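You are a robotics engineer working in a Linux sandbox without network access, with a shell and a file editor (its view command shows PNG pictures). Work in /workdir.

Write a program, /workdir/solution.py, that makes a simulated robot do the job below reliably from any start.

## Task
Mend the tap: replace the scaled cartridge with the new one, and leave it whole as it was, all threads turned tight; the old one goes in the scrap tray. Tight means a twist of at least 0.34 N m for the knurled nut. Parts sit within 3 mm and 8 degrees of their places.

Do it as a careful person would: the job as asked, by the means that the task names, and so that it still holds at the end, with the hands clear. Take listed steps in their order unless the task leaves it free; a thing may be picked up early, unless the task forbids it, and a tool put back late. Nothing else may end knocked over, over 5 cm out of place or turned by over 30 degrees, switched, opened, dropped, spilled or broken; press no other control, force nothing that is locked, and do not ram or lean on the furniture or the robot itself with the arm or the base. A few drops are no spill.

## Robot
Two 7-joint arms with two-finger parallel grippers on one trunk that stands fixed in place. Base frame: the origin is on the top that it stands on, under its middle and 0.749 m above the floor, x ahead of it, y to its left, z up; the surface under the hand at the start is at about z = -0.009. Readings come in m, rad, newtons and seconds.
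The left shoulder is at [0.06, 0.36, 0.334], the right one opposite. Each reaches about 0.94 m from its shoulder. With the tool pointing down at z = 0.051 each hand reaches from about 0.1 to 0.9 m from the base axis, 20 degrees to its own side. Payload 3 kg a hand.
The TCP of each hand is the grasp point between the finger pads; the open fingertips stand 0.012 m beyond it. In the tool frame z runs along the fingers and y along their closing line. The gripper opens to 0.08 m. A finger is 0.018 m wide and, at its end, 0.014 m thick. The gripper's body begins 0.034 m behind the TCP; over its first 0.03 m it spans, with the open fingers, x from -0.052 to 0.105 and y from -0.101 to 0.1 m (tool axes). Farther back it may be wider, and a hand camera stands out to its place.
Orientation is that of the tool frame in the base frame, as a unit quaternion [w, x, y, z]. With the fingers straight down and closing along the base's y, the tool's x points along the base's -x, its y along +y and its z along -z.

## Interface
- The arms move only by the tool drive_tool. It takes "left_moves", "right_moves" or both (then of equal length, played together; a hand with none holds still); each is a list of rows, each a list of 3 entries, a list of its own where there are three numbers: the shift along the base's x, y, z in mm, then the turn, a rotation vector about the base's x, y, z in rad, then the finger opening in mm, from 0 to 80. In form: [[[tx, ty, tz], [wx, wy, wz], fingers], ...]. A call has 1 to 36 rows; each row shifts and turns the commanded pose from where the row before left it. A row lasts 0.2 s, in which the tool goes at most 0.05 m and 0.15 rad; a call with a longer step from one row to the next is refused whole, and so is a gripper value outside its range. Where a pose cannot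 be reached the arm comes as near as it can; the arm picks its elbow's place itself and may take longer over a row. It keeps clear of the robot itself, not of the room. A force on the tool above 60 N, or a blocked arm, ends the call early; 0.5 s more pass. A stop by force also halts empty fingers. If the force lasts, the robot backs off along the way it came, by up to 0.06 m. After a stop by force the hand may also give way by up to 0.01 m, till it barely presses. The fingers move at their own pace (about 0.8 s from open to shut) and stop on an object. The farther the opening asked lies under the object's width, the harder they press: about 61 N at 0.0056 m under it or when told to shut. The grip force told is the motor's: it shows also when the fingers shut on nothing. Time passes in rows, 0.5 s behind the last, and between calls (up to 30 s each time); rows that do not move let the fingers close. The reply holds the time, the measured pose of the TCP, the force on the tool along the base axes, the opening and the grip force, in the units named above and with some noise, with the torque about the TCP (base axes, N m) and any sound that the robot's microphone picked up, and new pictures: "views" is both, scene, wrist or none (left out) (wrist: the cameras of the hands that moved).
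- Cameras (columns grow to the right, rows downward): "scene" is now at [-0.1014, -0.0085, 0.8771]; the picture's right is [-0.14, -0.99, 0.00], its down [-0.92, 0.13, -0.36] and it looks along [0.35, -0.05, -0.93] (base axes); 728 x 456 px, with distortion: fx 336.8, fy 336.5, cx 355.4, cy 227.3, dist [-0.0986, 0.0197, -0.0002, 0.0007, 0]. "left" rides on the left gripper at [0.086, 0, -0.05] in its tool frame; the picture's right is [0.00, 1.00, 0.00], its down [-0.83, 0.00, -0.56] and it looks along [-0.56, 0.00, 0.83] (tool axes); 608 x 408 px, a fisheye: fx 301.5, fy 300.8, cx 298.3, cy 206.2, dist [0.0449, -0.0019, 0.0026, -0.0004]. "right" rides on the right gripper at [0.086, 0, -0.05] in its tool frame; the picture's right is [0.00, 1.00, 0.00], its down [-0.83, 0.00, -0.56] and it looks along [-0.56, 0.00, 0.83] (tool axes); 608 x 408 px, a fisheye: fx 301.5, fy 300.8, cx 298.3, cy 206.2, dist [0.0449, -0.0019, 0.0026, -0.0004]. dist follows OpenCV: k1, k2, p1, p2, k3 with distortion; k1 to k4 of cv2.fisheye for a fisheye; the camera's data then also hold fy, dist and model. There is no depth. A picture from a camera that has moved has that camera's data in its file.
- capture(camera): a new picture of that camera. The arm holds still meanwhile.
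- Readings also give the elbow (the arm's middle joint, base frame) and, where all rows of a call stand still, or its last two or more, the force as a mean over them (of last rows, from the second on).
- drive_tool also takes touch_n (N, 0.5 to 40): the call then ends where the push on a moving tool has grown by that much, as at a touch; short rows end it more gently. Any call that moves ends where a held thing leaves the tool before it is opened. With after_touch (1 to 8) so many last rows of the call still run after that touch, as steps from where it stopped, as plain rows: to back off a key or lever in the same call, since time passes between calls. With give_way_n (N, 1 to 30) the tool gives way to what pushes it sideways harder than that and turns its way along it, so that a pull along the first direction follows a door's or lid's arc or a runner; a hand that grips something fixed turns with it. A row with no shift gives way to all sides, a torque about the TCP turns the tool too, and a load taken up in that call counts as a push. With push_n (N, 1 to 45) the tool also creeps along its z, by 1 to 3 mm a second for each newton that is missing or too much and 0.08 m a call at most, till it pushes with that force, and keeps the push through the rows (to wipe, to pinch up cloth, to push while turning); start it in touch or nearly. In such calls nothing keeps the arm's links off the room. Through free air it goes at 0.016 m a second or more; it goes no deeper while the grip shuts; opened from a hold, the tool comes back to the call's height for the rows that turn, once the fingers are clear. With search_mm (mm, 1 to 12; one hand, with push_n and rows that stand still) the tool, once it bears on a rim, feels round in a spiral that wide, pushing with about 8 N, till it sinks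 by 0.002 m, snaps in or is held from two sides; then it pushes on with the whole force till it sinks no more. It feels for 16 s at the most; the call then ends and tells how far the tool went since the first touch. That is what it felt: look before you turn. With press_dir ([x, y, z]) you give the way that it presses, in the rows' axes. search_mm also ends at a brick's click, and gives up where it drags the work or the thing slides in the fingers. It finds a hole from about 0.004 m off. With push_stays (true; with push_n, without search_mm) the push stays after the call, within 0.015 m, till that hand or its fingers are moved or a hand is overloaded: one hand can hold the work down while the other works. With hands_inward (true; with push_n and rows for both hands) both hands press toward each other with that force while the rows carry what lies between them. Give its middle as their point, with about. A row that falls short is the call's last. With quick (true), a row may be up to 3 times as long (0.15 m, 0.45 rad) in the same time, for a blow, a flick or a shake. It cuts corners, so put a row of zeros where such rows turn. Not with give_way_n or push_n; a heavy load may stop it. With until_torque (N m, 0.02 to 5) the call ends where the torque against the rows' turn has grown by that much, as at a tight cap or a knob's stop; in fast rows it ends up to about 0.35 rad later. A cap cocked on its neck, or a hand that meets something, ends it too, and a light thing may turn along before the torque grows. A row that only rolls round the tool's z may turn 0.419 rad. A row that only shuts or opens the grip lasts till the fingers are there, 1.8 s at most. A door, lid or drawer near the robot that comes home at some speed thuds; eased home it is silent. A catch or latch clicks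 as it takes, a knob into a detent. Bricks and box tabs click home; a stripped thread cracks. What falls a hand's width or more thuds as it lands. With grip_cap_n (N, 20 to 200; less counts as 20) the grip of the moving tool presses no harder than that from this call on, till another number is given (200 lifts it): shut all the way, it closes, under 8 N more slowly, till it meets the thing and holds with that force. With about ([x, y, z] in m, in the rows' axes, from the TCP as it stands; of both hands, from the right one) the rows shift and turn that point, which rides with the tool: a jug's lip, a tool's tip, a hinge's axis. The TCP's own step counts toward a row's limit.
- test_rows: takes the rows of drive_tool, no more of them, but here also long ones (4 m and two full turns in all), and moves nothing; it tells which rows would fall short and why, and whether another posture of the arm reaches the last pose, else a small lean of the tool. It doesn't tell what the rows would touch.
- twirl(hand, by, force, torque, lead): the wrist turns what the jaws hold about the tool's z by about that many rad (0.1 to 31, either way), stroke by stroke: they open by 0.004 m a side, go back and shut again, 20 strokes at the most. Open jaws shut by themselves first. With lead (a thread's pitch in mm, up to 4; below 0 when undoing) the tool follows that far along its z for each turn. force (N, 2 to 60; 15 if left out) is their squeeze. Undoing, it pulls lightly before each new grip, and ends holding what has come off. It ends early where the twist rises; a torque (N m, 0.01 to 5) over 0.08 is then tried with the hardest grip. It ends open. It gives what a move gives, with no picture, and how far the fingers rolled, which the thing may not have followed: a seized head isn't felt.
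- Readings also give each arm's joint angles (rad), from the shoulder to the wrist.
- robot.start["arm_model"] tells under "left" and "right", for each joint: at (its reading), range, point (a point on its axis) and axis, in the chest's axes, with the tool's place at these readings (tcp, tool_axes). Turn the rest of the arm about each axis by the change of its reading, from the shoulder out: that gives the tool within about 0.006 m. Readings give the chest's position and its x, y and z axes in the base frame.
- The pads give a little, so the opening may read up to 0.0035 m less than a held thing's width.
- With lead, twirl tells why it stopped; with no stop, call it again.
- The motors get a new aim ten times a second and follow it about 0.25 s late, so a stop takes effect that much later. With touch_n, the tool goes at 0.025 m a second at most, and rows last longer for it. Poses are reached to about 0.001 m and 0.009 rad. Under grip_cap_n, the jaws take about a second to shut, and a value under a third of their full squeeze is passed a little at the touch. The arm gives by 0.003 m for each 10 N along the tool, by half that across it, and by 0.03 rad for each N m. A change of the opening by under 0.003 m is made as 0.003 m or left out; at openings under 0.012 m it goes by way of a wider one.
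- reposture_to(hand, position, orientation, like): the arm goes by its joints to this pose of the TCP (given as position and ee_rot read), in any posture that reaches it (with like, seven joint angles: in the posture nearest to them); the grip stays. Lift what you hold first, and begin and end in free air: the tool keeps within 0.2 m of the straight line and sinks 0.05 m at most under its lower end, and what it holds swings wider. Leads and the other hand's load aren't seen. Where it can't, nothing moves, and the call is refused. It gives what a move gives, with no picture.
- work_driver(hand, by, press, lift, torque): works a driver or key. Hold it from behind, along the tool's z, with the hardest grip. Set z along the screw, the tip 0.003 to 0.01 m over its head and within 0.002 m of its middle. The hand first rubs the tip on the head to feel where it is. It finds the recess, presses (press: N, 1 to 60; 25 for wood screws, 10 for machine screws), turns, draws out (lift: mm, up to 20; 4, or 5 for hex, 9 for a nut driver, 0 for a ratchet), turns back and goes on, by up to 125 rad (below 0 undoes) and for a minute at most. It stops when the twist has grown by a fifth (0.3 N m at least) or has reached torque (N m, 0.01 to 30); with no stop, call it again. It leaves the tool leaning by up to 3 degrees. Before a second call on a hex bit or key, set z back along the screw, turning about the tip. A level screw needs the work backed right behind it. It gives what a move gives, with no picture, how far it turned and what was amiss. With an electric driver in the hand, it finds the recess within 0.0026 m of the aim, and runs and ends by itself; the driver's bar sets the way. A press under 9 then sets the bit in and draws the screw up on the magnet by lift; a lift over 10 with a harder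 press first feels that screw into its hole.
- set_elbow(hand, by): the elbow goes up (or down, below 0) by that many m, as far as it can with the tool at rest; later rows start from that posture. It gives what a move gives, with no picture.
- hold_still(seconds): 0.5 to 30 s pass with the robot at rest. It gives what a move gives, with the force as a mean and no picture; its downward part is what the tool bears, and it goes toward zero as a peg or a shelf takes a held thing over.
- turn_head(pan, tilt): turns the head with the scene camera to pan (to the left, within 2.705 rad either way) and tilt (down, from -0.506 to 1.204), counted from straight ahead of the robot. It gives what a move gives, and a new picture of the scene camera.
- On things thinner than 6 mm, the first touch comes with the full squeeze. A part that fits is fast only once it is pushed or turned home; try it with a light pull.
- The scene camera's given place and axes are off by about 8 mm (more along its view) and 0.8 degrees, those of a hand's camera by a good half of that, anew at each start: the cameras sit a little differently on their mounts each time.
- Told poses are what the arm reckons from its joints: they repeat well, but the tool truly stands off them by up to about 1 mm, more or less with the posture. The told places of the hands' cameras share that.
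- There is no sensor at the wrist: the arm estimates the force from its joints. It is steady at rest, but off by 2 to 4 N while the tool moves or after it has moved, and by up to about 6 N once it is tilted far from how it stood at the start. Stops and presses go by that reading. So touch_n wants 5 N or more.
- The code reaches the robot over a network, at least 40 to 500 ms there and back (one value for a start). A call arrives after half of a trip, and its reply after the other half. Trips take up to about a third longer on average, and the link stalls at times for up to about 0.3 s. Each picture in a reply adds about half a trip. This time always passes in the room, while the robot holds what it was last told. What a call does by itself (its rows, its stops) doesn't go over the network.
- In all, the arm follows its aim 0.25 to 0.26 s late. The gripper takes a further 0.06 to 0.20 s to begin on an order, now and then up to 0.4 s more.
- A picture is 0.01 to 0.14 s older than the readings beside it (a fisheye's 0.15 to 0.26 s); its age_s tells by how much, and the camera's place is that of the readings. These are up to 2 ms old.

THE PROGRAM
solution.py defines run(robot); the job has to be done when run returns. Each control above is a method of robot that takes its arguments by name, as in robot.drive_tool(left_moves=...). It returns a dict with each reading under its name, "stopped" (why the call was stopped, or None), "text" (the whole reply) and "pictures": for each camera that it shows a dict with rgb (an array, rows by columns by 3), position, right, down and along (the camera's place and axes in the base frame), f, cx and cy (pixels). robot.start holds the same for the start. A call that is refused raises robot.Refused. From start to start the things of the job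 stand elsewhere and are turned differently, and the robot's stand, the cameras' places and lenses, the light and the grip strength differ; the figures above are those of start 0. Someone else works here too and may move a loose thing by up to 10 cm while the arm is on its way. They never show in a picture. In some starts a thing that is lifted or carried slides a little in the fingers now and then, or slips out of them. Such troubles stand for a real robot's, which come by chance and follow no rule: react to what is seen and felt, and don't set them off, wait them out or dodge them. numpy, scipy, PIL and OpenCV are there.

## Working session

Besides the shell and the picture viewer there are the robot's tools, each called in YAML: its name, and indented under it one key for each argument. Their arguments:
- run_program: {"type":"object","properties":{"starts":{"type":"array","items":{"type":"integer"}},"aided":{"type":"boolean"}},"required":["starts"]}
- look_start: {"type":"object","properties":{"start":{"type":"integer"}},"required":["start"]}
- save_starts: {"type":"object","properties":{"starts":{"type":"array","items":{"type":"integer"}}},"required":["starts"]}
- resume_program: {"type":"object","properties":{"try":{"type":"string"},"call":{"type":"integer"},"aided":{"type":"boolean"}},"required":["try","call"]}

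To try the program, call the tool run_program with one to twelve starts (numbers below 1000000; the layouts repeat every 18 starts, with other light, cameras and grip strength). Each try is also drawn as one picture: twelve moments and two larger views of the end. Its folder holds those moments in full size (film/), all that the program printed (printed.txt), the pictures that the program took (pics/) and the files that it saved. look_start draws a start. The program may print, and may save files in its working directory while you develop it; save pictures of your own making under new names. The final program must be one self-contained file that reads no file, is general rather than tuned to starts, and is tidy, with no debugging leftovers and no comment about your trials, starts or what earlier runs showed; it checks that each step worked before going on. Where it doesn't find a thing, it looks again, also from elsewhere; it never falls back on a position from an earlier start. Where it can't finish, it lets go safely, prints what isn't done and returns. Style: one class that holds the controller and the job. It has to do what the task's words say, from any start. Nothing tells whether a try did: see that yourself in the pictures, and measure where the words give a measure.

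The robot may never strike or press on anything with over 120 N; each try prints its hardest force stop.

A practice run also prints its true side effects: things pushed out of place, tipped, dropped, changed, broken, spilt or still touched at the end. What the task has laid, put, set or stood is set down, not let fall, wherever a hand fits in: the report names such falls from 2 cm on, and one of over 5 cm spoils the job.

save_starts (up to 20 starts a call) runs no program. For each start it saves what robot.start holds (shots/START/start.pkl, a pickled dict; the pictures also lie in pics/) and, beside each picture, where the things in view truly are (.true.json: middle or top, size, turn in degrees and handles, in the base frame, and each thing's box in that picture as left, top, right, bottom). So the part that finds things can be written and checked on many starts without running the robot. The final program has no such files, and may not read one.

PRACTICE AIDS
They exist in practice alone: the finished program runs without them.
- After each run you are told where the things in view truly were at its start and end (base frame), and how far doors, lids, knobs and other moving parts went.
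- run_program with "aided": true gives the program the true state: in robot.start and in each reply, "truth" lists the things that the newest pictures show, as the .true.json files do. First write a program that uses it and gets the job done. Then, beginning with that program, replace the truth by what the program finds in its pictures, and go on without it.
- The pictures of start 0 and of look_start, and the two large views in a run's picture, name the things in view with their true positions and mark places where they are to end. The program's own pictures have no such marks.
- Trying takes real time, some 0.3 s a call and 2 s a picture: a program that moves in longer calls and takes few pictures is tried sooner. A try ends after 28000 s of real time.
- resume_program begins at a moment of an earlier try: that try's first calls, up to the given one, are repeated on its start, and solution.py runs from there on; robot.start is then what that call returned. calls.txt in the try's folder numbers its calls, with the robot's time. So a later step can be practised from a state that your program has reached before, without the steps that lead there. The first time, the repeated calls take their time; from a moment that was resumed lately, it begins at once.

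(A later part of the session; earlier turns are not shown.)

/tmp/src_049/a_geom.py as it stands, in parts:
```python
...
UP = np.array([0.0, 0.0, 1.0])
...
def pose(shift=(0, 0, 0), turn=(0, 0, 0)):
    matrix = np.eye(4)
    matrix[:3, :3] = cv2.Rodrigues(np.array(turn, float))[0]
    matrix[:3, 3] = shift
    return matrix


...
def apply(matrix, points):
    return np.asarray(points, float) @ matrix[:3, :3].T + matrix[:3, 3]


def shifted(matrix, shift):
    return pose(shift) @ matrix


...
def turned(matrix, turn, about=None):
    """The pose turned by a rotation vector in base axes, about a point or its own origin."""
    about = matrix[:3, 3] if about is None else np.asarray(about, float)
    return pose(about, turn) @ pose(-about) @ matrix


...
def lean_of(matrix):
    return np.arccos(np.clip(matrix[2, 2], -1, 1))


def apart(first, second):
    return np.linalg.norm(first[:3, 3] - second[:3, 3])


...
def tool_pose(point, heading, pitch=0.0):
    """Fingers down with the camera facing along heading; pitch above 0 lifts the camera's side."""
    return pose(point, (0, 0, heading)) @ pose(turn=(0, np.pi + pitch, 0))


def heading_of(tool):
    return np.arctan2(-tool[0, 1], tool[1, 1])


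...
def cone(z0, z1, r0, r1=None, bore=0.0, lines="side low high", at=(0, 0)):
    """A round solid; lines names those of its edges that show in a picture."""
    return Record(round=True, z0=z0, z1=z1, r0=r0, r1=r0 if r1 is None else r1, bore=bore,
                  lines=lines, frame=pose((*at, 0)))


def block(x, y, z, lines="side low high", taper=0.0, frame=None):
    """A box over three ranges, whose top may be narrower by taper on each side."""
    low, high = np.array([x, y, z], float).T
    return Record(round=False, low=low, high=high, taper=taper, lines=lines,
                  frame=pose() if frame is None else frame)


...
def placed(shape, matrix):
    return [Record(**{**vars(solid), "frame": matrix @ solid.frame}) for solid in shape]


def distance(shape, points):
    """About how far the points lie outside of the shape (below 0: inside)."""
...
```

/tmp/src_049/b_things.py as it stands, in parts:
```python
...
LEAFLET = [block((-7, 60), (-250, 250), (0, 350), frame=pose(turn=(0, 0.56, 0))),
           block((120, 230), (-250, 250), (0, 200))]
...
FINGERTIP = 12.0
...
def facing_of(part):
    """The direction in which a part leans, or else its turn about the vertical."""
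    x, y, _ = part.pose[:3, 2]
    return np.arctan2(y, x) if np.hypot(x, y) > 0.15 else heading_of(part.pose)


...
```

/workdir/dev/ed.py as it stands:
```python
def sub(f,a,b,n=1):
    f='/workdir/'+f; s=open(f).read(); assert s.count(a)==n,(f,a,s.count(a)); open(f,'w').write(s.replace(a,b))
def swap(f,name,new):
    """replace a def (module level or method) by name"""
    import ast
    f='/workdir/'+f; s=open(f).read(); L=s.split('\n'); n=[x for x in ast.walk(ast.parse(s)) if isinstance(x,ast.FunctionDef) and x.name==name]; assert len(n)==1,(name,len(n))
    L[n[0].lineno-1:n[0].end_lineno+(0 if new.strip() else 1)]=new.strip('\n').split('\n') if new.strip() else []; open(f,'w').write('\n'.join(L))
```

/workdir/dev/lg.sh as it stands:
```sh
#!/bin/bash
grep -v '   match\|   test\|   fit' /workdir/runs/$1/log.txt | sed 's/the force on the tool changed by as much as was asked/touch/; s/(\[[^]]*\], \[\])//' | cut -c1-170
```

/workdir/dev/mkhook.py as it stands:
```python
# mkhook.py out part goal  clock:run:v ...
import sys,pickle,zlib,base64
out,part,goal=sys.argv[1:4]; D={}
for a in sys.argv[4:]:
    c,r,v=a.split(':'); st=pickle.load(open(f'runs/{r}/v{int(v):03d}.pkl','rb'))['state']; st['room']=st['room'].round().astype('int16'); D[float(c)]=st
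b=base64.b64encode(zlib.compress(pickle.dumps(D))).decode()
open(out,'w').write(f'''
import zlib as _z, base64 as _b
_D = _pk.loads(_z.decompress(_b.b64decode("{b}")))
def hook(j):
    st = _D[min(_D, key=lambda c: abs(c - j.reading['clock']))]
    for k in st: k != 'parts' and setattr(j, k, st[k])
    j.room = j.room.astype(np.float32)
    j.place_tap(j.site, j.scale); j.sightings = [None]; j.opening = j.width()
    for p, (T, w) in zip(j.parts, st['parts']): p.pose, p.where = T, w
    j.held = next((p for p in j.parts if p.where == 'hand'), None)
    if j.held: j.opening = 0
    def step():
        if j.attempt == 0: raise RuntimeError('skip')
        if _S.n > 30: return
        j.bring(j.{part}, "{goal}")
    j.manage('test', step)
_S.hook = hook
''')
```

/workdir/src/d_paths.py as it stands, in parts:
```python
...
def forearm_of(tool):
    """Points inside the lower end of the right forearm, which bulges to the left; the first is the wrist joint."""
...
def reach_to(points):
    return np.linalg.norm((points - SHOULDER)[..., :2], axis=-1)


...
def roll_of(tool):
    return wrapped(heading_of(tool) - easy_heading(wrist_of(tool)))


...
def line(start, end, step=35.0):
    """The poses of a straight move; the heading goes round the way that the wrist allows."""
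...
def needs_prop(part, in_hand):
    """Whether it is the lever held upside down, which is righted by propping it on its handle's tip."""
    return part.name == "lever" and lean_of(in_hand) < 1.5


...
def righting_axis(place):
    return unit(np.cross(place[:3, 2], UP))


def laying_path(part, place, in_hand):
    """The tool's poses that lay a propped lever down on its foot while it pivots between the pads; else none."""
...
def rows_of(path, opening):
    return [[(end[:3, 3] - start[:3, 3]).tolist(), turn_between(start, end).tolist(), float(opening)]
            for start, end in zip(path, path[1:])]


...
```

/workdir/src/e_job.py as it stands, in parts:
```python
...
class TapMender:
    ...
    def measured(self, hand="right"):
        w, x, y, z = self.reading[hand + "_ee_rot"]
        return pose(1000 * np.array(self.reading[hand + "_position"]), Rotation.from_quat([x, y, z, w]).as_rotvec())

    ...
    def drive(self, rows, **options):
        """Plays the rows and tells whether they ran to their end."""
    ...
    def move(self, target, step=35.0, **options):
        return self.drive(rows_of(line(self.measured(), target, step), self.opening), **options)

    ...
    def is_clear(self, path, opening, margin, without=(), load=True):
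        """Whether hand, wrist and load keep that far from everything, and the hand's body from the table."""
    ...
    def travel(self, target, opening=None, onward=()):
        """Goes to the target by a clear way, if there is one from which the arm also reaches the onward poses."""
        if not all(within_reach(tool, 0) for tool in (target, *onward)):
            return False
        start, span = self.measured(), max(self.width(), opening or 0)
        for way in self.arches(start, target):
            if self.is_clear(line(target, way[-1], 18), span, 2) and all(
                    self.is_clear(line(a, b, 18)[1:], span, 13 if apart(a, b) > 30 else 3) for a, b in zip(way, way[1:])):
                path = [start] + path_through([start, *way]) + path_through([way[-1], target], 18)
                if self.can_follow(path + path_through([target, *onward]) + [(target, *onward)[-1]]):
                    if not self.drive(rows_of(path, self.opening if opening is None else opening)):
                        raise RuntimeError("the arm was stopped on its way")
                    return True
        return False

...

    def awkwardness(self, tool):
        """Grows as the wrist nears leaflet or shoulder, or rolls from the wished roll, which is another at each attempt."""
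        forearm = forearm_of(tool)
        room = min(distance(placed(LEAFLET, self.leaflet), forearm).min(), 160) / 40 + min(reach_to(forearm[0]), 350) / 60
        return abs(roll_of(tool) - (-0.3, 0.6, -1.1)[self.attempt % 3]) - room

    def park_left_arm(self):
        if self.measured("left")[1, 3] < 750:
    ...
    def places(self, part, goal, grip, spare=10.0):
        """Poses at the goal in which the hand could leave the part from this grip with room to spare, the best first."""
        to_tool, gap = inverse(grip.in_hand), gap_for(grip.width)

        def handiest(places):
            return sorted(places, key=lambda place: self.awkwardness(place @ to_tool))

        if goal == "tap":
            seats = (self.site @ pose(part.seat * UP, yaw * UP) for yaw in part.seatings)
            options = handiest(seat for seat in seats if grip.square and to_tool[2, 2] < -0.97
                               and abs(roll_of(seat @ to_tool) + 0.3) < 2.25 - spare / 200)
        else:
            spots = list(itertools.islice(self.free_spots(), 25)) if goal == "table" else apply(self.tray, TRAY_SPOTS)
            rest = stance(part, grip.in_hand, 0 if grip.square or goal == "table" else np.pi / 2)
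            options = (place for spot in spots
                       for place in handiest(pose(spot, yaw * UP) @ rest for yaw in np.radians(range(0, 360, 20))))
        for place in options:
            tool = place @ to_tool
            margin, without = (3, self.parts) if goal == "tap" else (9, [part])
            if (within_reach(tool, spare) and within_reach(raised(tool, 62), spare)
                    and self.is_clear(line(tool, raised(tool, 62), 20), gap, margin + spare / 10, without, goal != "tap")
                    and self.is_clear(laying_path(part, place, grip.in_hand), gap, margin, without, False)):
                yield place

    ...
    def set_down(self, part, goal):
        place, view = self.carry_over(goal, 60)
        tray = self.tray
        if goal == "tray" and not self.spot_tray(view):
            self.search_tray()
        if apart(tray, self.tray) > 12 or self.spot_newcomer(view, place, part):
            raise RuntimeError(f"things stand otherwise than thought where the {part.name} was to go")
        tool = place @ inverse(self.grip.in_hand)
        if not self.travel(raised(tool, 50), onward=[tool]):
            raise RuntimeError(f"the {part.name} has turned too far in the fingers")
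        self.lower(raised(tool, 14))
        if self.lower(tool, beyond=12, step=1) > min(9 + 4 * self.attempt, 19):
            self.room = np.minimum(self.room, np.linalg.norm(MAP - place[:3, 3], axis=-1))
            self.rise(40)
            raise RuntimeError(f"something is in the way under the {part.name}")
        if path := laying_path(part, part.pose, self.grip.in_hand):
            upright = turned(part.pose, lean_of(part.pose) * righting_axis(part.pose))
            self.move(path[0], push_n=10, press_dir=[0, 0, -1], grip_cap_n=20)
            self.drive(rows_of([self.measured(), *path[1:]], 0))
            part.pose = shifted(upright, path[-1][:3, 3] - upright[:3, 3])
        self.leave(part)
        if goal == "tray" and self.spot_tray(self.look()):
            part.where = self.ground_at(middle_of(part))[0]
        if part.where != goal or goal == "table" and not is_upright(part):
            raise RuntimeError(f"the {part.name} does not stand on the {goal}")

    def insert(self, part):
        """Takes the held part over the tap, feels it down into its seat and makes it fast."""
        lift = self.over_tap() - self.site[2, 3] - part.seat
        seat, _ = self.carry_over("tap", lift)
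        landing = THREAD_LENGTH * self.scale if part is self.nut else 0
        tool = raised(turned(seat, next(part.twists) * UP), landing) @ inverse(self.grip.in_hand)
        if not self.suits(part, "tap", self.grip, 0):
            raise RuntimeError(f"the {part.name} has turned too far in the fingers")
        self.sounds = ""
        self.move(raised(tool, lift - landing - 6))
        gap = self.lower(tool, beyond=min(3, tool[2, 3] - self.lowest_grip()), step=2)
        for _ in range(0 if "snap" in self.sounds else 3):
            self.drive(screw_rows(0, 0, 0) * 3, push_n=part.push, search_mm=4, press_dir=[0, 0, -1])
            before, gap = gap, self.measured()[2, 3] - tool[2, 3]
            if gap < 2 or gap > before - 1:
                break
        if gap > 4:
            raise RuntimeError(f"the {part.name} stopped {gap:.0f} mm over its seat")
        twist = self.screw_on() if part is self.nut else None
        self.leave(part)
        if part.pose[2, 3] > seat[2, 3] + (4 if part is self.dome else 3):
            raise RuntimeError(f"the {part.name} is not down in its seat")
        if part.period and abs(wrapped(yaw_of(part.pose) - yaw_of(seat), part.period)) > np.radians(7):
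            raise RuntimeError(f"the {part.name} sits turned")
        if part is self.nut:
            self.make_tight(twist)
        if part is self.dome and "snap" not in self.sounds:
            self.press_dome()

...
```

```bash
cd /workdir && for f in src/*.py; do awk -v f=$f 'p{print "      +"$0; p=0} length>120 {print f": "FNR":\n"$0; p=1}' $f; done
```

```text
src/a_geom.py: 111:
        lengths = {name: value * scale for name, value in vars(solid).items() if name not in ("round", "lines", "frame")}
      +        frame = shifted(solid.frame, (scale - 1) * solid.frame[:3, 3])
src/b_things.py: 6:
CARTRIDGE = [cone(8.7, 35.7, 16.55, lines="side high"), cone(35.7, 48.4, 11.5, lines="side high"), cone(0.3, 8.7, 16.55),
      +             block((-4.92, 4.92), (-4.92, 4.92), (48.9, 74.1), "side low"),
src/c_see.py: 136:
    score, place = best_stamp([(paper, (0, 40), across, 1), (paper, (40, 300), across, 1), (table.bare, (-30, 0), across, 1),
      +                               (table.bare, (0, 40), (215, 290), 0.3), (table.bare, (0, 40), (-290, -215), 0.3)],
src/c_see.py: 190:
    shares = 1 / KDTree(pixels).query_ball_point(pixels, 1.2 * view.lens["f"] / apart(view.camera, place), return_length=True)
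      +    return edge_strength(view, pixels + np.tensordot(shifts, slopes, 1), layers) @ shares, shares.sum()
src/c_see.py: 234:
    """Points over the table's top where edges of all directions crowd outside of the known shape, the plainest first."""
      +    eye, points = view.camera[:3, 3], MAP + (level + 22) * UP
src/c_see.py: 312:
    around = brightness(([9], [10.5, 12], [-2, 2, 7]), ([9], [2, 7], [11]), ([-10], [2, 5], [-6.5]), ([-7], [-2], [-2, 4]))
      +    contrast = np.minimum(around - pads.mean(1, keepdims=True), 0.5).mean(1) - pads.std(1)
src/d_paths.py: 50:
    return [each for start, end in zip(poses, poses[1:]) if not np.allclose(start, end) for each in line(start, end, step)]
      +
src/d_paths.py: 59:
    """The pose near the origin, nearest to that lean, in which the hand can hold the part on or just over the ground."""
      +    ups, top = TILTS[:, 2, :3], -in_hand[:3, 0] if needs_prop(part, in_hand) else in_hand[:3, 2]
src/e_job.py: 149:
                    self.is_clear(line(a, b, 18)[1:], span, 13 if apart(a, b) > 30 else 3) for a, b in zip(way, way[1:])):
      +                path = [start] + path_through([start, *way]) + path_through([way[-1], target], 18)
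src/e_job.py: 170:
        """Grows as the wrist nears leaflet or shoulder, or rolls from the wished roll, which is another at each attempt."""
      +        forearm = forearm_of(tool)
src/e_job.py: 172:
        room = min(distance(placed(LEAFLET, self.leaflet), forearm).min(), 160) / 40 + min(reach_to(forearm[0]), 350) / 60
      +        return abs(roll_of(tool) - (-0.3, 0.6, -1.1)[self.attempt % 3]) - room
src/e_job.py: 253:
            places = [turned(self.site, (yaw + flip) * UP) for yaw in np.radians(range(-8, 9, 2)) for flip in (0, np.pi)]
      +            finds = ((*match([view], scaled(WHOLE_TAP, scale), places, [(32, 0, 0), (0, 32, 0)]), scale)
src/e_job.py: 304:
        score, tray = best_of(match([view], scaled(TRAY_RIM, size), places, [(20, 0, 0), (0, 20, 0)]) for size in (0.97, 1.03))
      +        if score > 0.3:
src/e_job.py: 476:
        """Takes the open hand over a grip, if possible one that suits the goal; gives it, and whether it had to move."""
      +        suited = (grip for spare in (35, 15) for grip in self.grips(part) if self.suits(part, goal, grip, spare))
src/e_job.py: 528:
        crest = np.array([*apply(part.pose, part.middle * 0.6)[:2], apply(part.pose, part.skin)[:, 2].max() + FINGERTIP])
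      +        tools = (tool_pose(crest + dip_of(pitch) * UP, easy_heading(crest) + roll, pitch)
src/e_job.py: 578:
        part.pose = pose((*point[:2], height), (facing_of(part) if lean_of(rest) else heading_of(part.pose)) * UP) @ rest
      +
src/e_job.py: 613:
        usable = (room > 50) & (reach > 365) & (reach < 690) & (left > 280) & (points[:, 0] > 170) & (points[:, 0] < 580)
      +        points, room, spots = points[usable], room[usable], []
src/e_job.py: 624:
        """Poses at the goal in which the hand could leave the part from this grip with room to spare, the best first."""
      +        to_tool, gap = inverse(grip.in_hand), gap_for(grip.width)
src/e_job.py: 643:
                    and self.is_clear(line(tool, raised(tool, 62), 20), gap, margin + spare / 10, without, goal != "tap")
      +                    and self.is_clear(laying_path(part, place, grip.in_hand), gap, margin, without, False)):
src/e_job.py: 736:
        runs = itertools.groupby(headings, lambda heading: self.is_clear([tool_pose(point, heading)], 70, 8, self.parts, False))
      +        widest = max((list(run) for free, run in runs if free), key=len, default=[])
```

```bash
cd /workdir && cat > /tmp/e4.py <<'EOF'
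exec(open('/workdir/dev/ed.py').read())
sub('src/a_geom.py','''vars(solid).items() if name not in ("round", "lines", "frame")}''','''vars(solid).items()
                   if name not in ("round", "lines", "frame")}''')
sub('src/b_things.py','''lines="side high"), cone(0.3, 8.7, 16.55),
             block(''','''lines="side high"),
             cone(0.3, 8.7, 16.55), block(''')
sub('src/c_see.py','''(paper, (40, 300), across, 1), (table.bare, (-30, 0), across, 1),''','''(paper, (40, 300), across, 1),
                               (table.bare, (-30, 0), across, 1),''')
sub('src/c_see.py','''    shares = 1 / KDTree(pixels).query_ball_point(pixels, 1.2 * view.lens["f"] / apart(view.camera, place), return_length=True)
''','''    radius = 1.2 * view.lens["f"] / apart(view.camera, place)
    shares = 1 / KDTree(pixels).query_ball_point(pixels, radius, return_length=True)
''')
sub('src/c_see.py',"Points over the table's top where edges of all directions crowd outside of the known shape","Points over the table where edges of all directions crowd outside of the known shape")
sub('src/c_see.py','''([9], [2, 7], [11]), ([-10], [2, 5], [-6.5]), ([-7]''','''([9], [2, 7], [11]),
                        ([-10], [2, 5], [-6.5]), ([-7]''')
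sub('src/d_paths.py','''if not np.allclose(start, end) for each in line''','''if not np.allclose(start, end)
            for each in line''')
sub('src/d_paths.py',"in which the hand can hold the part on or just over the ground","in which the hand holds the part on or just over the ground")
E='src/e_job.py'
sub(E,'''            if self.is_clear(line(target, way[-1], 18), span, 2) and all(
                    self.is_clear(line(a, b, 18)[1:], span, 13 if apart(a, b) > 30 else 3) for a, b in zip(way, way[1:])):
''','''            if self.is_clear(line(target, way[-1], 18), span, 2) and all(
                    self.is_clear(line(a, b, 18)[1:], span, 13 if apart(a, b) > 30 else 3)
                    for a, b in zip(way, way[1:])):
''')
swap(E,'awkwardness','''
    def awkwardness(self, tool):
        """Grows as the wrist nears leaflet or shoulder, or leaves the wished roll, which is another at each attempt."""
        forearm = forearm_of(tool)
        leeway, reach = distance(placed(LEAFLET, self.leaflet), forearm).min(), reach_to(forearm[0])
        return abs(roll_of(tool) - (-0.3, 0.6, -1.1)[self.attempt % 3]) - min(leeway, 160) / 40 - min(reach, 350) / 60
''')
sub(E,'''for yaw in np.radians(range(-8, 9, 2)) for flip in (0, np.pi)]''','''for yaw in np.radians(range(-8, 9, 2))
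                      for flip in (0, np.pi)]''')
sub(E,'''[(20, 0, 0), (0, 20, 0)]) for size in (0.97, 1.03))''','''[(20, 0, 0), (0, 20, 0)])
                              for size in (0.97, 1.03))''')
sub(E,"Takes the open hand over a grip, if possible one that suits the goal; gives it, and whether it had to move.","Takes the open hand over a grip, if possible one that suits the goal; gives it, and whether it moved.")
sub(E,'''        crest = np.array([*apply(part.pose, part.middle * 0.6)[:2], apply(part.pose, part.skin)[:, 2].max() + FINGERTIP])
''','''        crest = apply(part.pose, part.middle * 0.6)
        crest[2] = apply(part.pose, part.skin)[:, 2].max() + FINGERTIP
''')
sub(E,'''        part.pose = pose((*point[:2], height), (facing_of(part) if lean_of(rest) else heading_of(part.pose)) * UP) @ rest
''','''        yaw = facing_of(part) if lean_of(rest) else heading_of(part.pose)
        part.pose = pose((*point[:2], height), yaw * UP) @ rest
''')
sub(E,'''(left > 280) & (points[:, 0] > 170) & (points[:, 0] < 580)''','''(left > 280) & (np.abs(points[:, 0] - 375) < 205)''')
sub(E,"Poses at the goal in which the hand could leave the part from this grip with room to spare, the best first.","Poses at the goal in which this grip could leave the part with room to spare, the best first.")
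sub(E,'''            margin, without = (3, self.parts) if goal == "tap" else (9, [part])
''','''            margin, without, load = (3, self.parts, False) if goal == "tap" else (9, [part], True)
''')
sub(E,'''margin + spare / 10, without, goal != "tap")''','''margin + spare / 10, without, load)''')
sub(E,'''        runs = itertools.groupby(headings, lambda heading: self.is_clear([tool_pose(point, heading)], 70, 8, self.parts, False))
''','''        runs = itertools.groupby(
            headings, lambda heading: self.is_clear([tool_pose(point, heading)], 70, 8, self.parts, False))
''')
sub(E,'''        if path := laying_path(part, part.pose, self.grip.in_hand):
            upright = turned(part.pose, lean_of(part.pose) * righting_axis(part.pose))
            self.move(path[0], push_n=10, press_dir=[0, 0, -1], grip_cap_n=20)
            self.drive(rows_of([self.measured(), *path[1:]], 0))
            part.pose = shifted(upright, path[-1][:3, 3] - upright[:3, 3])
''','''        if needs_prop(part, self.grip.in_hand):
            self.lay_down(part)
''')
sub(E,'''    def insert(self, part):
''','''    def lay_down(self, part):
        """Eases a propped part over onto its foot, with a grip so light that it can pivot."""
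        path = laying_path(part, part.pose, self.grip.in_hand)
        upright = turned(part.pose, lean_of(part.pose) * righting_axis(part.pose))
        self.move(path[0], push_n=10, press_dir=[0, 0, -1], grip_cap_n=20)
        self.drive(rows_of([self.measured(), *path[1:]], 0))
        part.pose = shifted(upright, path[-1][:3, 3] - upright[:3, 3])

    def insert(self, part):
''')
EOF
python3 /tmp/e4.py; awk 'length>120 {print FILENAME": "FNR": "length}' src/*.py; ./mk /tmp/hook.py
```

```text
1624 build/plain.py
```

resume_program:
  try: "038_start1"
  call: 29
  aided: true

```text
start 1: the program ran to its end; ended at 208 s after 48 calls; force stops 0; side effects: none; picture: runs/058_start1/film.png
truly, at the start (base frame, m): new cartridge middle [0.193, 0.189, 0.029], turned 167.0 degrees; tap lever middle [0.263, 0.049, 0.147], turned -99.0 degrees; dome cover middle [0.269, 0.082, 0.106], turned -99.0 degrees; scrap top [0.203, -0.19, -0.005], turned -98.0 degrees; mixer tap leaflet middle [0.597, 0.141, 0.121], turned -86.0 degrees
truly, at the end (base frame, m): new cartridge middle [0.193, 0.189, 0.029], turned 167.0 degrees; tap lever middle [0.333, -0.091, 0.008], turned -160.0 degrees; dome cover middle [0.269, 0.082, 0.106], turned -99.0 degrees; scaled cartridge middle [0.269, 0.082, 0.111], turned -99.0 degrees; scrap top [0.203, -0.19, -0.005], turned -98.0 degrees; scrap tray middle [0.203, -0.19, 0.004], turned -98.0 degrees; mixer tap leaflet middle [0.597, 0.141, 0.121], turned -86.0 degrees
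Trouble: skip
Trouble: the lever is not where it was let go
cpu 23 s, pictures 11
```

```bash
cd /workdir && dev/lg.sh 058_start1 | head -48
```

```text
Trouble: skip
  81.6 approach>look [364.9, -79.0, 70.6] h99.9 l0.6 F[-0.9, -0.7, -0.7] Tz-0.03 w66.0 
   SEE ground v[0] lever 0.13 [367.6, -62.8, 8.9] l0 ('TRUE', [0.361, 0.004, 0.004], 176)
   SEE ground v[0] lever 0.52 [362.2, -31.6, 4.5] l176 ('TRUE', [0.361, 0.004, 0.004], 176)
  92.7 approach>go_above>travel [361.6, -31.4, 72.2] h-60.1 l43.8 F[-1.6, 0.0, 0.2] Tz0.07 w66.0 
  93.7 approach>look [361.2, -31.5, 71.8] h-60.0 l43.7 F[-1.6, 0.4, -0.4] Tz-0.01 w66.0 
   SEE ground v[0, 1] lever 0.58 [361.8, -30.2, 3.6] l176 ('TRUE', [0.361, 0.004, 0.004], 176)
  97.3 pick>move [362.0, -30.3, 65.2] h-60.0 l42.7 F[0.0, -0.5, -0.1] Tz-0.15 w66.0 
 101.8 pick>lower>move [361.8, -31.0, 11.5] h-60.4 l42.9 F[-1.3, -0.1, -0.4] Tz-0.07 w66.0 
 103.7 pick>set_fingers [361.8, -31.1, 11.5] h-60.4 l42.9 F[-1.5, -0.5, 0.0] Tz-0.12 w42.2 
   grip force 49.8
 105.5 pick>take>rise>move [361.3, -30.6, 27.4] h-60.4 l42.9 F[-1.2, 0.0, -1.7] Tz-0.23 w42.2 
 106.7 lift_clear>rise>move [362.0, -30.6, 42.2] h-60.4 l42.9 F[-2.1, -1.8, -2.6] Tz-0.08 w42.2 
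 115.5 set_down>carry_over>travel [365.4, -78.0, 131.9] h104.0 l42.9 F[-0.7, 0.0, -0.9] Tz0.02 w42.2 
 116.9 set_down>carry_over>travel [365.2, -82.7, 131.4] h119.9 l51.3 F[-0.7, 1.6, -2.2] Tz0.03 w42.2 
 117.9 set_down>carry_over>look [365.2, -82.5, 131.4] h119.9 l51.3 F[-0.4, 1.6, -2.0] Tz0.00 w42.2 
   GRIP lever moved [-0.  0. -0.] turned [ 0. -0. -0.]
 119.9 set_down>travel [363.7, -79.9, 123.5] h120.4 l51.5 F[-1.7, 1.1, -0.5] Tz0.11 w42.2 
 123.3 set_down>lower>move [363.7, -79.2, 86.7] h119.8 l51.9 F[-1.8, 0.6, -2.1] Tz-0.13 w42.2 
 127.5 set_down>lower>move [365.0, -79.4, 73.6] h119.9 l51.6 F[-1.6, 0.0, -0.9] Tz-0.18 w42.2 ['stopped in row 17 : touch']
 129.7 set_down>lay_down>move [363.2, -76.0, 72.2] h119.6 l0.5 F[-1.8, 1.6, 10.1] Tz-0.03 w41.9 
 134.3 set_down>lay_down [397.5, -132.3, 10.4] h120.2 l0.3 F[1.6, -1.2, 2.8] Tz-0.03 w41.9 
 135.7 set_down>leave>let_go>set_fingers [397.6, -132.4, 8.8] h120.3 l0.6 F[1.2, -0.3, 0.4] Tz0.02 w65.7 
 136.7 set_down>leave>look [397.6, -132.3, 8.9] h120.3 l0.6 F[1.1, -0.4, 0.2] Tz0.02 w65.7 
   SEE ground v[3] lever 0.30 [383.6, -127.6, 9.1] l0 ('TRUE', [0.356, -0.132, 0.006], 32)
 140.1 set_down>leave>rise>move [397.6, -132.7, 71.2] h120.3 l0.6 F[0.0, -1.1, -0.6] Tz-0.07 w65.7 
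 141.1 set_down>leave>look [397.2, -132.7, 70.9] h120.3 l0.6 F[-0.4, -1.8, 0.1] Tz-0.09 w65.7 
   SEE ground v[4] lever 0.25 [387.1, -145.7, 4.5] l176 ('TRUE', [0.359, -0.147, 0.008], 0)
Trouble: the lever is not where it was let go
 147.6 approach>go_above>travel [397.3, -131.0, 70.6] h-28.5 l0.0 F[-1.6, 0.4, -0.8] Tz0.00 w65.7 
 148.6 approach>look [397.3, -130.9, 70.8] h-28.2 l0.0 F[-1.5, 0.3, -1.2] Tz-0.01 w65.7 
   SEE ground v[5] lever 0.19 [416.3, -147.2, 8.9] l0 ('TRUE', [0.359, -0.147, 0.008], 0)
   SEE ground v[5] lever 0.40 [392.6, -153.5, 8.7] l0 ('TRUE', [0.359, -0.147, 0.008], 0)
   SEE ground v[5] lever 0.44 [290.6, -133.1, 8.9] l0 ('TRUE', [0.359, -0.147, 0.008], 0)
 160.2 approach>search>lookouts>travel [408.8, -141.7, 253.1] h130.8 l20.1 F[-0.3, -0.6, -0.5] Tz-0.05 w79.9 
 161.2 approach>search>lookouts>look [408.5, -142.0, 253.2] h130.7 l20.0 F[-0.3, -0.9, -0.7] Tz0.03 w79.9 
   SEE ground v[6] lever 0.63 [391.5, -156.2, 8.9] l0 ('TRUE', [0.359, -0.147, 0.008], 0)
   SEE ground v[6] lever 0.27 [268.7, -148.9, 8.9] l0 ('TRUE', [0.359, -0.147, 0.008], 0)
 171.1 approach>go_above>travel [392.1, -156.6, 69.4] h-15.7 l0.3 F[0.2, -1.1, -0.5] Tz0.18 w64.7 
 172.1 approach>look [391.9, -156.6, 69.6] h-15.7 l0.3 F[0.0, -1.3, -0.5] Tz0.17 w64.7 
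   SEE ground v[6, 7] lever 0.61 [391.7, -156.4, 8.5] l0 ('TRUE', [0.359, -0.147, 0.008], 0)
 175.7 pick>move [392.2, -156.5, 62.2] h-15.7 l0.3 F[-1.3, -2.0, -0.8] Tz0.00 w64.7 
 180.3 pick>lower>move [391.2, -156.4, 6.8] h-15.7 l0.3 F[-0.2, -0.7, -0.9] Tz0.27 w64.7 
 182.0 pick>set_fingers [391.3, -156.2, 7.0] h-15.7 l0.5 F[0.2, -1.8, 0.3] Tz0.15 w42.6 
   grip force 50.0
 183.8 pick>take>rise>move [390.9, -156.1, 22.9] h-15.7 l0.4 F[-1.7, -1.3, -0.9] Tz-0.04 w42.6 
 185.2 lift_clear>rise>move [391.1, -156.1, 36.9] h-15.7 l0.5 F[-0.3, -0.3, -1.2] Tz-0.07 w42.6 
 189.3 set_down>carry_over>travel [364.4, -80.2, 67.2] h20.0 l0.4 F[-0.1, -0.6, 0.0] Tz-0.07 w42.6 
```

```bash
cd /workdir && ./mk final && cp -r src /tmp/src_059 && md5sum solution.py
```

```text
1624 build/plain.py
e669244f1b8c59d36eb1354c63939961  solution.py
```

run_program:
  starts: [95,96,97,98,99,100,101,102,103,104,105,106]

```text
start 95: the program ran to its end; ended at 805 s after 337 calls; force stops 0; side effects: none; picture: runs/059_start95/film.png
truly, at the start (base frame, m): new cartridge middle [0.242, 0.225, 0.038], turned -68.0 degrees; tap lever middle [0.255, 0.058, 0.16], turned -88.0 degrees; dome cover middle [0.253, 0.093, 0.118], turned -88.0 degrees; scrap top [0.265, -0.113, 0.001], turned -92.0 degrees; mixer tap leaflet middle [0.547, -0.026, 0.126], turned -74.0 degrees; scrap tray middle [0.265, -0.113, 0.011], turned -92.0 degrees
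truly, at the end (base frame, m): new cartridge middle [0.253, 0.093, 0.124], turned -88.0 degrees; tap lever middle [0.254, 0.057, 0.161], turned -88.0 degrees; dome cover middle [0.253, 0.093, 0.118], turned -84.0 degrees; scaled cartridge middle [0.259, -0.11, 0.042], turned -100.0 degrees; scrap top [0.265, -0.113, 0.001], turned -92.0 degrees; scrap tray middle [0.265, -0.113, 0.011], turned -92.0 degrees; mixer tap leaflet middle [0.547, -0.026, 0.126], turned -74.0 degrees
Done: find and measure the tap
Done: take the lever off
Done: take the dome cover off
Done: measure the open tap
Trouble: the stop ring slipped out of the fingers
Done: take the stop ring off
Done: take the knurled nut off
Done: put the old cartridge in the scrap tray
Trouble: the new cartridge slipped out of the fingers
Done: put the new cartridge in
The nut bears 0.83 N m
Done: screw the knurled nut tight
Done: put the stop ring on
Done: press the dome cover on
Done: put the lever on
Done: take the hand clear

start 96: the program ran to its end; ended at 888 s after 447 calls; force stops 0; side effects: none; picture: runs/059_start96/film.png
truly, at the start (base frame, m): new cartridge middle [0.105, 0.221, 0.037], turned -12.0 degrees; tap lever middle [0.247, 0.014, 0.153], turned -85.0 degrees; dome cover middle [0.244, 0.048, 0.113], turned -85.0 degrees; scrap top [0.359, -0.157, 0.003], turned -101.0 degrees; mixer tap leaflet middle [0.531, -0.01, 0.138], turned -84.0 degrees; scrap tray middle [0.359, -0.157, 0.013], turned -101.0 degrees
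truly, at the end (base frame, m): tap lever middle [0.248, 0.015, 0.154], turned -82.0 degrees; dome cover middle [0.244, 0.048, 0.113], turned -86.0 degrees; scaled cartridge middle [0.353, -0.157, 0.041], turned -120.0 degrees; scrap top [0.359, -0.157, 0.003], turned -101.0 degrees; mixer tap leaflet middle [0.531, -0.01, 0.138], turned -84.0 degrees; scrap tray middle [0.359, -0.157, 0.013], turned -101.0 degrees
Done: find and measure the tap
Done: take the lever off
Done: take the dome cover off
Done: measure the open tap
Done: take the stop ring off
Done: take the knurled nut off
Done: put the old cartridge in the scrap tray
Trouble: the new cartridge needs another grip
Done: put the new cartridge in
The nut bears 1.14 N m
Done: screw the knurled nut tight
Done: put the stop ring on
Done: press the dome cover on
Done: put the lever on
Done: take the hand clear

start 97: the program ran to its end; ended at 729 s after 313 calls; force stops 0; side effects: none; picture: runs/059_start97/film.png
truly, at the start (base frame, m): new cartridge middle [0.324, 0.289, 0.03], turned -94.0 degrees; tap lever middle [0.254, 0.043, 0.153], turned -92.0 degrees; dome cover middle [0.255, 0.078, 0.111], turned -92.0 degrees; scrap top [0.167, -0.11, -0.006], turned -122.0 degrees; mixer tap leaflet middle [0.529, 0.001, 0.124], turned -82.0 degrees
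truly, at the end (base frame, m): new cartridge middle [0.255, 0.078, 0.116], turned -93.0 degrees; tap lever middle [0.254, 0.043, 0.153], turned -93.0 degrees; dome cover middle [0.255, 0.078, 0.111], turned -93.0 degrees; scaled cartridge middle [0.167, -0.105, 0.034], turned -80.0 degrees; scrap top [0.167, -0.11, -0.006], turned -122.0 degrees; mixer tap leaflet middle [0.529, 0.001, 0.124], turned -82.0 degrees; scrap tray middle [0.167, -0.11, 0.003], turned -122.0 degrees
Done: find and measure the tap
Done: take the lever off
Done: take the dome cover off
Done: measure the open tap
Done: take the stop ring off
Done: take the knurled nut off
Done: put the old cartridge in the scrap tray
Done: put the new cartridge in
The nut bears 1.04 N m
Done: screw the knurled nut tight
Done: put the stop ring on
Done: press the dome cover on
Done: put the lever on
Done: take the hand clear

start 98: the program ran to its end; ended at 746 s after 311 calls; force stops 1, the hardest at 78 N; side effects: none; picture: runs/059_start98/film.png
truly, at the start (base frame, m): new cartridge middle [0.112, 0.085, 0.037], turned 61.0 degrees; tap lever middle [0.236, -0.027, 0.161], turned -105.0 degrees; dome cover middle [0.245, 0.008, 0.118], turned -105.0 degrees; scrap top [0.087, -0.159, 0.0], turned -76.0 degrees; mixer tap leaflet middle [0.495, -0.163, 0.122], turned -109.0 degrees
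truly, at the end (base frame, m): tap lever middle [0.236, -0.027, 0.161], turned -105.0 degrees; dome cover middle [0.245, 0.008, 0.118], turned -105.0 degrees; scaled cartridge middle [0.087, -0.154, 0.041], turned -80.0 degrees; scrap top [0.087, -0.159, 0.0], turned -76.0 degrees; mixer tap leaflet middle [0.495, -0.163, 0.122], turned -109.0 degrees; scrap tray middle [0.087, -0.159, 0.01], turned -76.0 degrees
Done: find and measure the tap
Done: take the lever off
Done: take the dome cover off
Done: measure the open tap
Done: take the stop ring off
Done: take the knurled nut off
Done: put the old cartridge in the scrap tray
Done: put the new cartridge in
The nut bears 1.10 N m
Done: screw the knurled nut tight
Done: put the stop ring on
Done: press the dome cover on
Done: put the lever on
Done: take the hand clear

start 99: the program ran to its end; ended at 717 s after 301 calls; force stops 0; side effects: none; picture: runs/059_start99/film.png
truly, at the start (base frame, m): new cartridge middle [0.27, 0.258, 0.035], turned 139.0 degrees; tap lever middle [0.253, 0.091, 0.155], turned -87.0 degrees; dome cover middle [0.252, 0.126, 0.114], turned -87.0 degrees; scrap top [0.233, -0.179, -0.001], turned -102.0 degrees; mixer tap leaflet middle [0.475, 0.131, 0.133], turned -94.0 degrees
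truly, at the end (base frame, m): new cartridge middle [0.252, 0.126, 0.119], turned 94.0 degrees; tap lever middle [0.254, 0.091, 0.155], turned -86.0 degrees; dome cover middle [0.252, 0.126, 0.114], turned -88.0 degrees; scaled cartridge middle [0.228, -0.175, 0.039], turned -20.0 degrees; scrap top [0.233, -0.179, -0.001], turned -102.0 degrees; mixer tap leaflet middle [0.475, 0.131, 0.133], turned -94.0 degrees
Done: find and measure the tap
Done: take the lever off
Done: take the dome cover off
Done: measure the open tap
Done: take the stop ring off
Done: take the knurled nut off
Done: put the old cartridge in the scrap tray
Done: put the new cartridge in
The nut bears 0.83 N m
Done: screw the knurled nut tight
Done: put the stop ring on
Done: press the dome cover on
Done: put the lever on
Done: take the hand clear

start 100: the program ran to its end; ended at 794 s after 332 calls; force stops 0; side effects: none; picture: runs/059_start100/film.png
truly, at the start (base frame, m): new cartridge middle [0.28, 0.182, 0.036], turned 8.0 degrees; tap lever middle [0.269, 0.036, 0.158], turned -80.0 degrees; dome cover middle [0.263, 0.071, 0.116], turned -80.0 degrees; scrap top [0.25, -0.212, 0.0], turned -51.0 degrees; mixer tap leaflet middle [0.616, -0.024, 0.132], turned -64.0 degrees
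truly, at the end (base frame, m): new cartridge middle [0.263, 0.07, 0.122], turned -79.0 degrees; tap lever middle [0.269, 0.035, 0.158], turned -79.0 degrees; dome cover middle [0.263, 0.071, 0.116], turned -80.0 degrees; scaled cartridge middle [0.248, -0.211, 0.04], turned -40.0 degrees; scrap top [0.25, -0.212, 0.0], turned -51.0 degrees; scrap tray middle [0.25, -0.212, 0.009], turned -51.0 degrees; mixer tap leaflet middle [0.616, -0.024, 0.132], turned -64.0 degrees
Done: find and measure the tap
Done: take the lever off
Done: take the dome cover off
Done: measure the open tap
Done: take the stop ring off
Done: take the knurled nut off
Done: put the old cartridge in the scrap tray
Done: put the new cartridge in
The nut bears 0.94 N m
Done: screw the knurled nut tight
Done: put the stop ring on
Done: press the dome cover on
Done: put the lever on
Done: take the hand clear

start 101: the program ran to its end; ended at 824 s after 308 calls; force stops 0; side effects: none; picture: runs/059_start101/film.png
truly, at the start (base frame, m): new cartridge middle [0.318, 0.234, 0.036], turned 9.0 degrees; tap lever middle [0.232, 0.086, 0.154], turned -86.0 degrees; dome cover middle [0.23, 0.12, 0.114], turned -86.0 degrees; scrap top [0.209, -0.193, 0.001], turned -105.0 degrees; mixer tap leaflet middle [0.492, 0.173, 0.131], turned -86.0 degrees
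truly, at the end (base frame, m): new cartridge middle [0.23, 0.12, 0.119], turned 96.0 degrees; tap lever middle [0.233, 0.086, 0.155], turned -84.0 degrees; dome cover middle [0.23, 0.12, 0.114], turned -87.0 degrees; scaled cartridge middle [0.201, -0.196, 0.04], turned -100.0 degrees; scrap top [0.209, -0.193, 0.001], turned -105.0 degrees; mixer tap leaflet middle [0.492, 0.173, 0.131], turned -86.0 degrees
Done: find and measure the tap
Done: take the lever off
Done: take the dome cover off
Done: measure the open tap
Done: take the stop ring off
Done: take the knurled nut off
Done: put the old cartridge in the scrap tray
Done: put the new cartridge in
The nut bears 0.90 N m
Done: screw the knurled nut tight
Done: put the stop ring on
Done: press the dome cover on
Done: put the lever on
Done: take the hand clear

start 102: the program ran to its end; ended at 679 s after 313 calls; force stops 0; side effects: none; picture: runs/059_start102/film.png
truly, at the start (base frame, m): new cartridge middle [0.196, 0.177, 0.034], turned 42.0 degrees; tap lever middle [0.265, -0.001, 0.155], turned -91.0 degrees; dome cover middle [0.265, 0.034, 0.113], turned -91.0 degrees; scrap top [0.295, -0.147, -0.001], turned -68.0 degrees; mixer tap leaflet middle [0.557, -0.111, 0.122], turned -70.0 degrees
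truly, at the end (base frame, m): new cartridge middle [0.265, 0.034, 0.119], turned 90.0 degrees; tap lever middle [0.265, -0.001, 0.155], turned -90.0 degrees; dome cover middle [0.265, 0.034, 0.113], turned -92.0 degrees; scaled cartridge middle [0.291, -0.141, 0.038], turned -100.0 degrees; scrap top [0.296, -0.147, -0.001], turned -68.0 degrees; scrap tray middle [0.296, -0.147, 0.008], turned -68.0 degrees; mixer tap leaflet middle [0.557, -0.111, 0.122], turned -70.0 degrees
Done: find and measure the tap
Trouble: the lever slipped out of the fingers
Done: take the lever off
Done: take the dome cover off
Done: measure the open tap
Done: take the stop ring off
Done: take the knurled nut off
Done: put the old cartridge in the scrap tray
Done: put the new cartridge in
The nut bears 1.23 N m
Done: screw the knurled nut tight
Done: put the stop ring on
Done: press the dome cover on
Done: put the lever on
Done: take the hand clear

start 103: the program ran to its end; ended at 696 s after 288 calls; force stops 0; side effects: none; picture: runs/059_start103/film.png
truly, at the start (base frame, m): new cartridge middle [0.353, -0.048, 0.035], turned 175.0 degrees; tap lever middle [0.249, -0.023, 0.155], turned -94.0 degrees; dome cover middle [0.251, 0.012, 0.114], turned -94.0 degrees; scrap top [0.272, -0.143, -0.001], turned -97.0 degrees; mixer tap leaflet middle [0.511, 0.027, 0.123], turned -102.0 degrees; scrap tray middle [0.272, -0.143, 0.009], turned -97.0 degrees
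truly, at the end (base frame, m): new cartridge middle [0.252, 0.012, 0.119], turned -91.0 degrees; tap lever middle [0.251, -0.023, 0.155], turned -91.0 degrees; dome cover middle [0.251, 0.012, 0.114], turned -95.0 degrees; scaled cartridge middle [0.272, -0.144, 0.039], turned -100.0 degrees; scrap top [0.272, -0.143, -0.001], turned -97.0 degrees; mixer tap leaflet middle [0.511, 0.027, 0.123], turned -102.0 degrees; scrap tray middle [0.272, -0.143, 0.009], turned -97.0 degrees
Done: find and measure the tap
Done: take the lever off
Done: take the dome cover off
Done: measure the open tap
Done: take the stop ring off
Done: take the knurled nut off
Done: put the old cartridge in the scrap tray
Done: put the new cartridge in
The nut bears 1.26 N m
Done: screw the knurled nut tight
Done: put the stop ring on
Done: press the dome cover on
Done: put the lever on
Done: take the hand clear

start 104: the program ran to its end; ended at 658 s after 306 calls; force stops 0; side effects: none; picture: runs/059_start104/film.png
truly, at the start (base frame, m): new cartridge middle [0.441, 0.164, 0.042], turned -113.0 degrees; tap lever middle [0.264, 0.039, 0.172], turned -100.0 degrees; dome cover middle [0.271, 0.076, 0.127], turned -100.0 degrees; scrap top [0.298, -0.189, 0.003], turned -65.0 degrees; mixer tap leaflet middle [0.595, -0.047, 0.141], turned -106.0 degrees; scrap tray middle [0.298, -0.189, 0.013], turned -65.0 degrees
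truly, at the end (base frame, m): new cartridge middle [0.271, 0.076, 0.133], turned -99.0 degrees; tap lever middle [0.264, 0.039, 0.172], turned -99.0 degrees; dome cover middle [0.271, 0.076, 0.127], turned -98.0 degrees; scaled cartridge middle [0.289, -0.182, 0.046], turned -120.0 degrees; scrap top [0.298, -0.189, 0.003], turned -65.0 degrees; mixer tap leaflet middle [0.595, -0.047, 0.141], turned -106.0 degrees; scrap tray middle [0.298, -0.189, 0.013], turned -65.0 degrees
Done: find and measure the tap
Done: take the lever off
Done: take the dome cover off
Done: measure the open tap
Done: take the stop ring off
Done: take the knurled nut off
Done: put the old cartridge in the scrap tray
Done: put the new cartridge in
The nut bears 0.91 N m
Done: screw the knurled nut tight
Done: put the stop ring on
Done: press the dome cover on
Done: put the lever on
Done: take the hand clear

start 105: the program ran to its end; ended at 701 s after 339 calls; force stops 0; side effects: none; picture: runs/059_start105/film.png
truly, at the start (base frame, m): new cartridge middle [0.277, 0.119, 0.04], turned -94.0 degrees; tap lever middle [0.244, -0.03, 0.163], turned -96.0 degrees; dome cover middle [0.247, 0.005, 0.121], turned -96.0 degrees; scrap top [0.249, -0.196, 0.003], turned -69.0 degrees; mixer tap leaflet middle [0.483, -0.078, 0.132], turned -99.0 degrees
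truly, at the end (base frame, m): tap lever middle [0.245, -0.03, 0.163], turned -94.0 degrees; dome cover middle [0.247, 0.005, 0.121], turned -98.0 degrees; scaled cartridge middle [0.248, -0.187, 0.043], turned -120.0 degrees; scrap top [0.249, -0.196, 0.003], turned -69.0 degrees; mixer tap leaflet middle [0.483, -0.078, 0.132], turned -99.0 degrees; scrap tray middle [0.249, -0.196, 0.012], turned -69.0 degrees
Done: find and measure the tap
Done: take the lever off
Done: take the dome cover off
Done: measure the open tap
Done: take the stop ring off
Done: take the knurled nut off
Done: put the old cartridge in the scrap tray
Done: put the new cartridge in
The nut bears 1.04 N m
Done: screw the knurled nut tight
Done: put the stop ring on
Done: press the dome cover on
Done: put the lever on
Done: take the hand clear

start 106: the program ran to its end; ended at 769 s after 319 calls; force stops 0; side effects: none; picture: runs/059_start106/film.png
truly, at the start (base frame, m): new cartridge middle [0.216, 0.104, 0.036], turned -27.0 degrees; tap lever middle [0.244, -0.063, 0.163], turned -100.0 degrees; dome cover middle [0.251, -0.027, 0.119], turned -100.0 degrees; scrap top [0.258, -0.282, -0.002], turned -131.0 degrees; mixer tap leaflet middle [0.56, -0.182, 0.125], turned -108.0 degrees
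truly, at the end (base frame, m): tap lever middle [0.244, -0.063, 0.163], turned -101.0 degrees; dome cover middle [0.251, -0.027, 0.119], turned -101.0 degrees; scaled cartridge middle [0.255, -0.28, 0.04], turned -140.0 degrees; scrap top [0.258, -0.282, -0.002], turned -131.0 degrees; scrap tray middle [0.258, -0.282, 0.007], turned -131.0 degrees; mixer tap leaflet middle [0.56, -0.182, 0.125], turned -108.0 degrees
Done: find and measure the tap
Done: take the lever off
Trouble: the dome cover slipped out of the fingers
Trouble: the dome cover slipped out of the fingers
Done: take the dome cover off
Done: measure the open tap
Done: take the stop ring off
Done: take the knurled nut off
Done: put the old cartridge in the scrap tray
Done: put the new cartridge in
The nut bears 1.12 N m
Done: screw the knurled nut tight
Done: put the stop ring on
Done: press the dome cover on
Done: put the lever on
Done: take the hand clear
```

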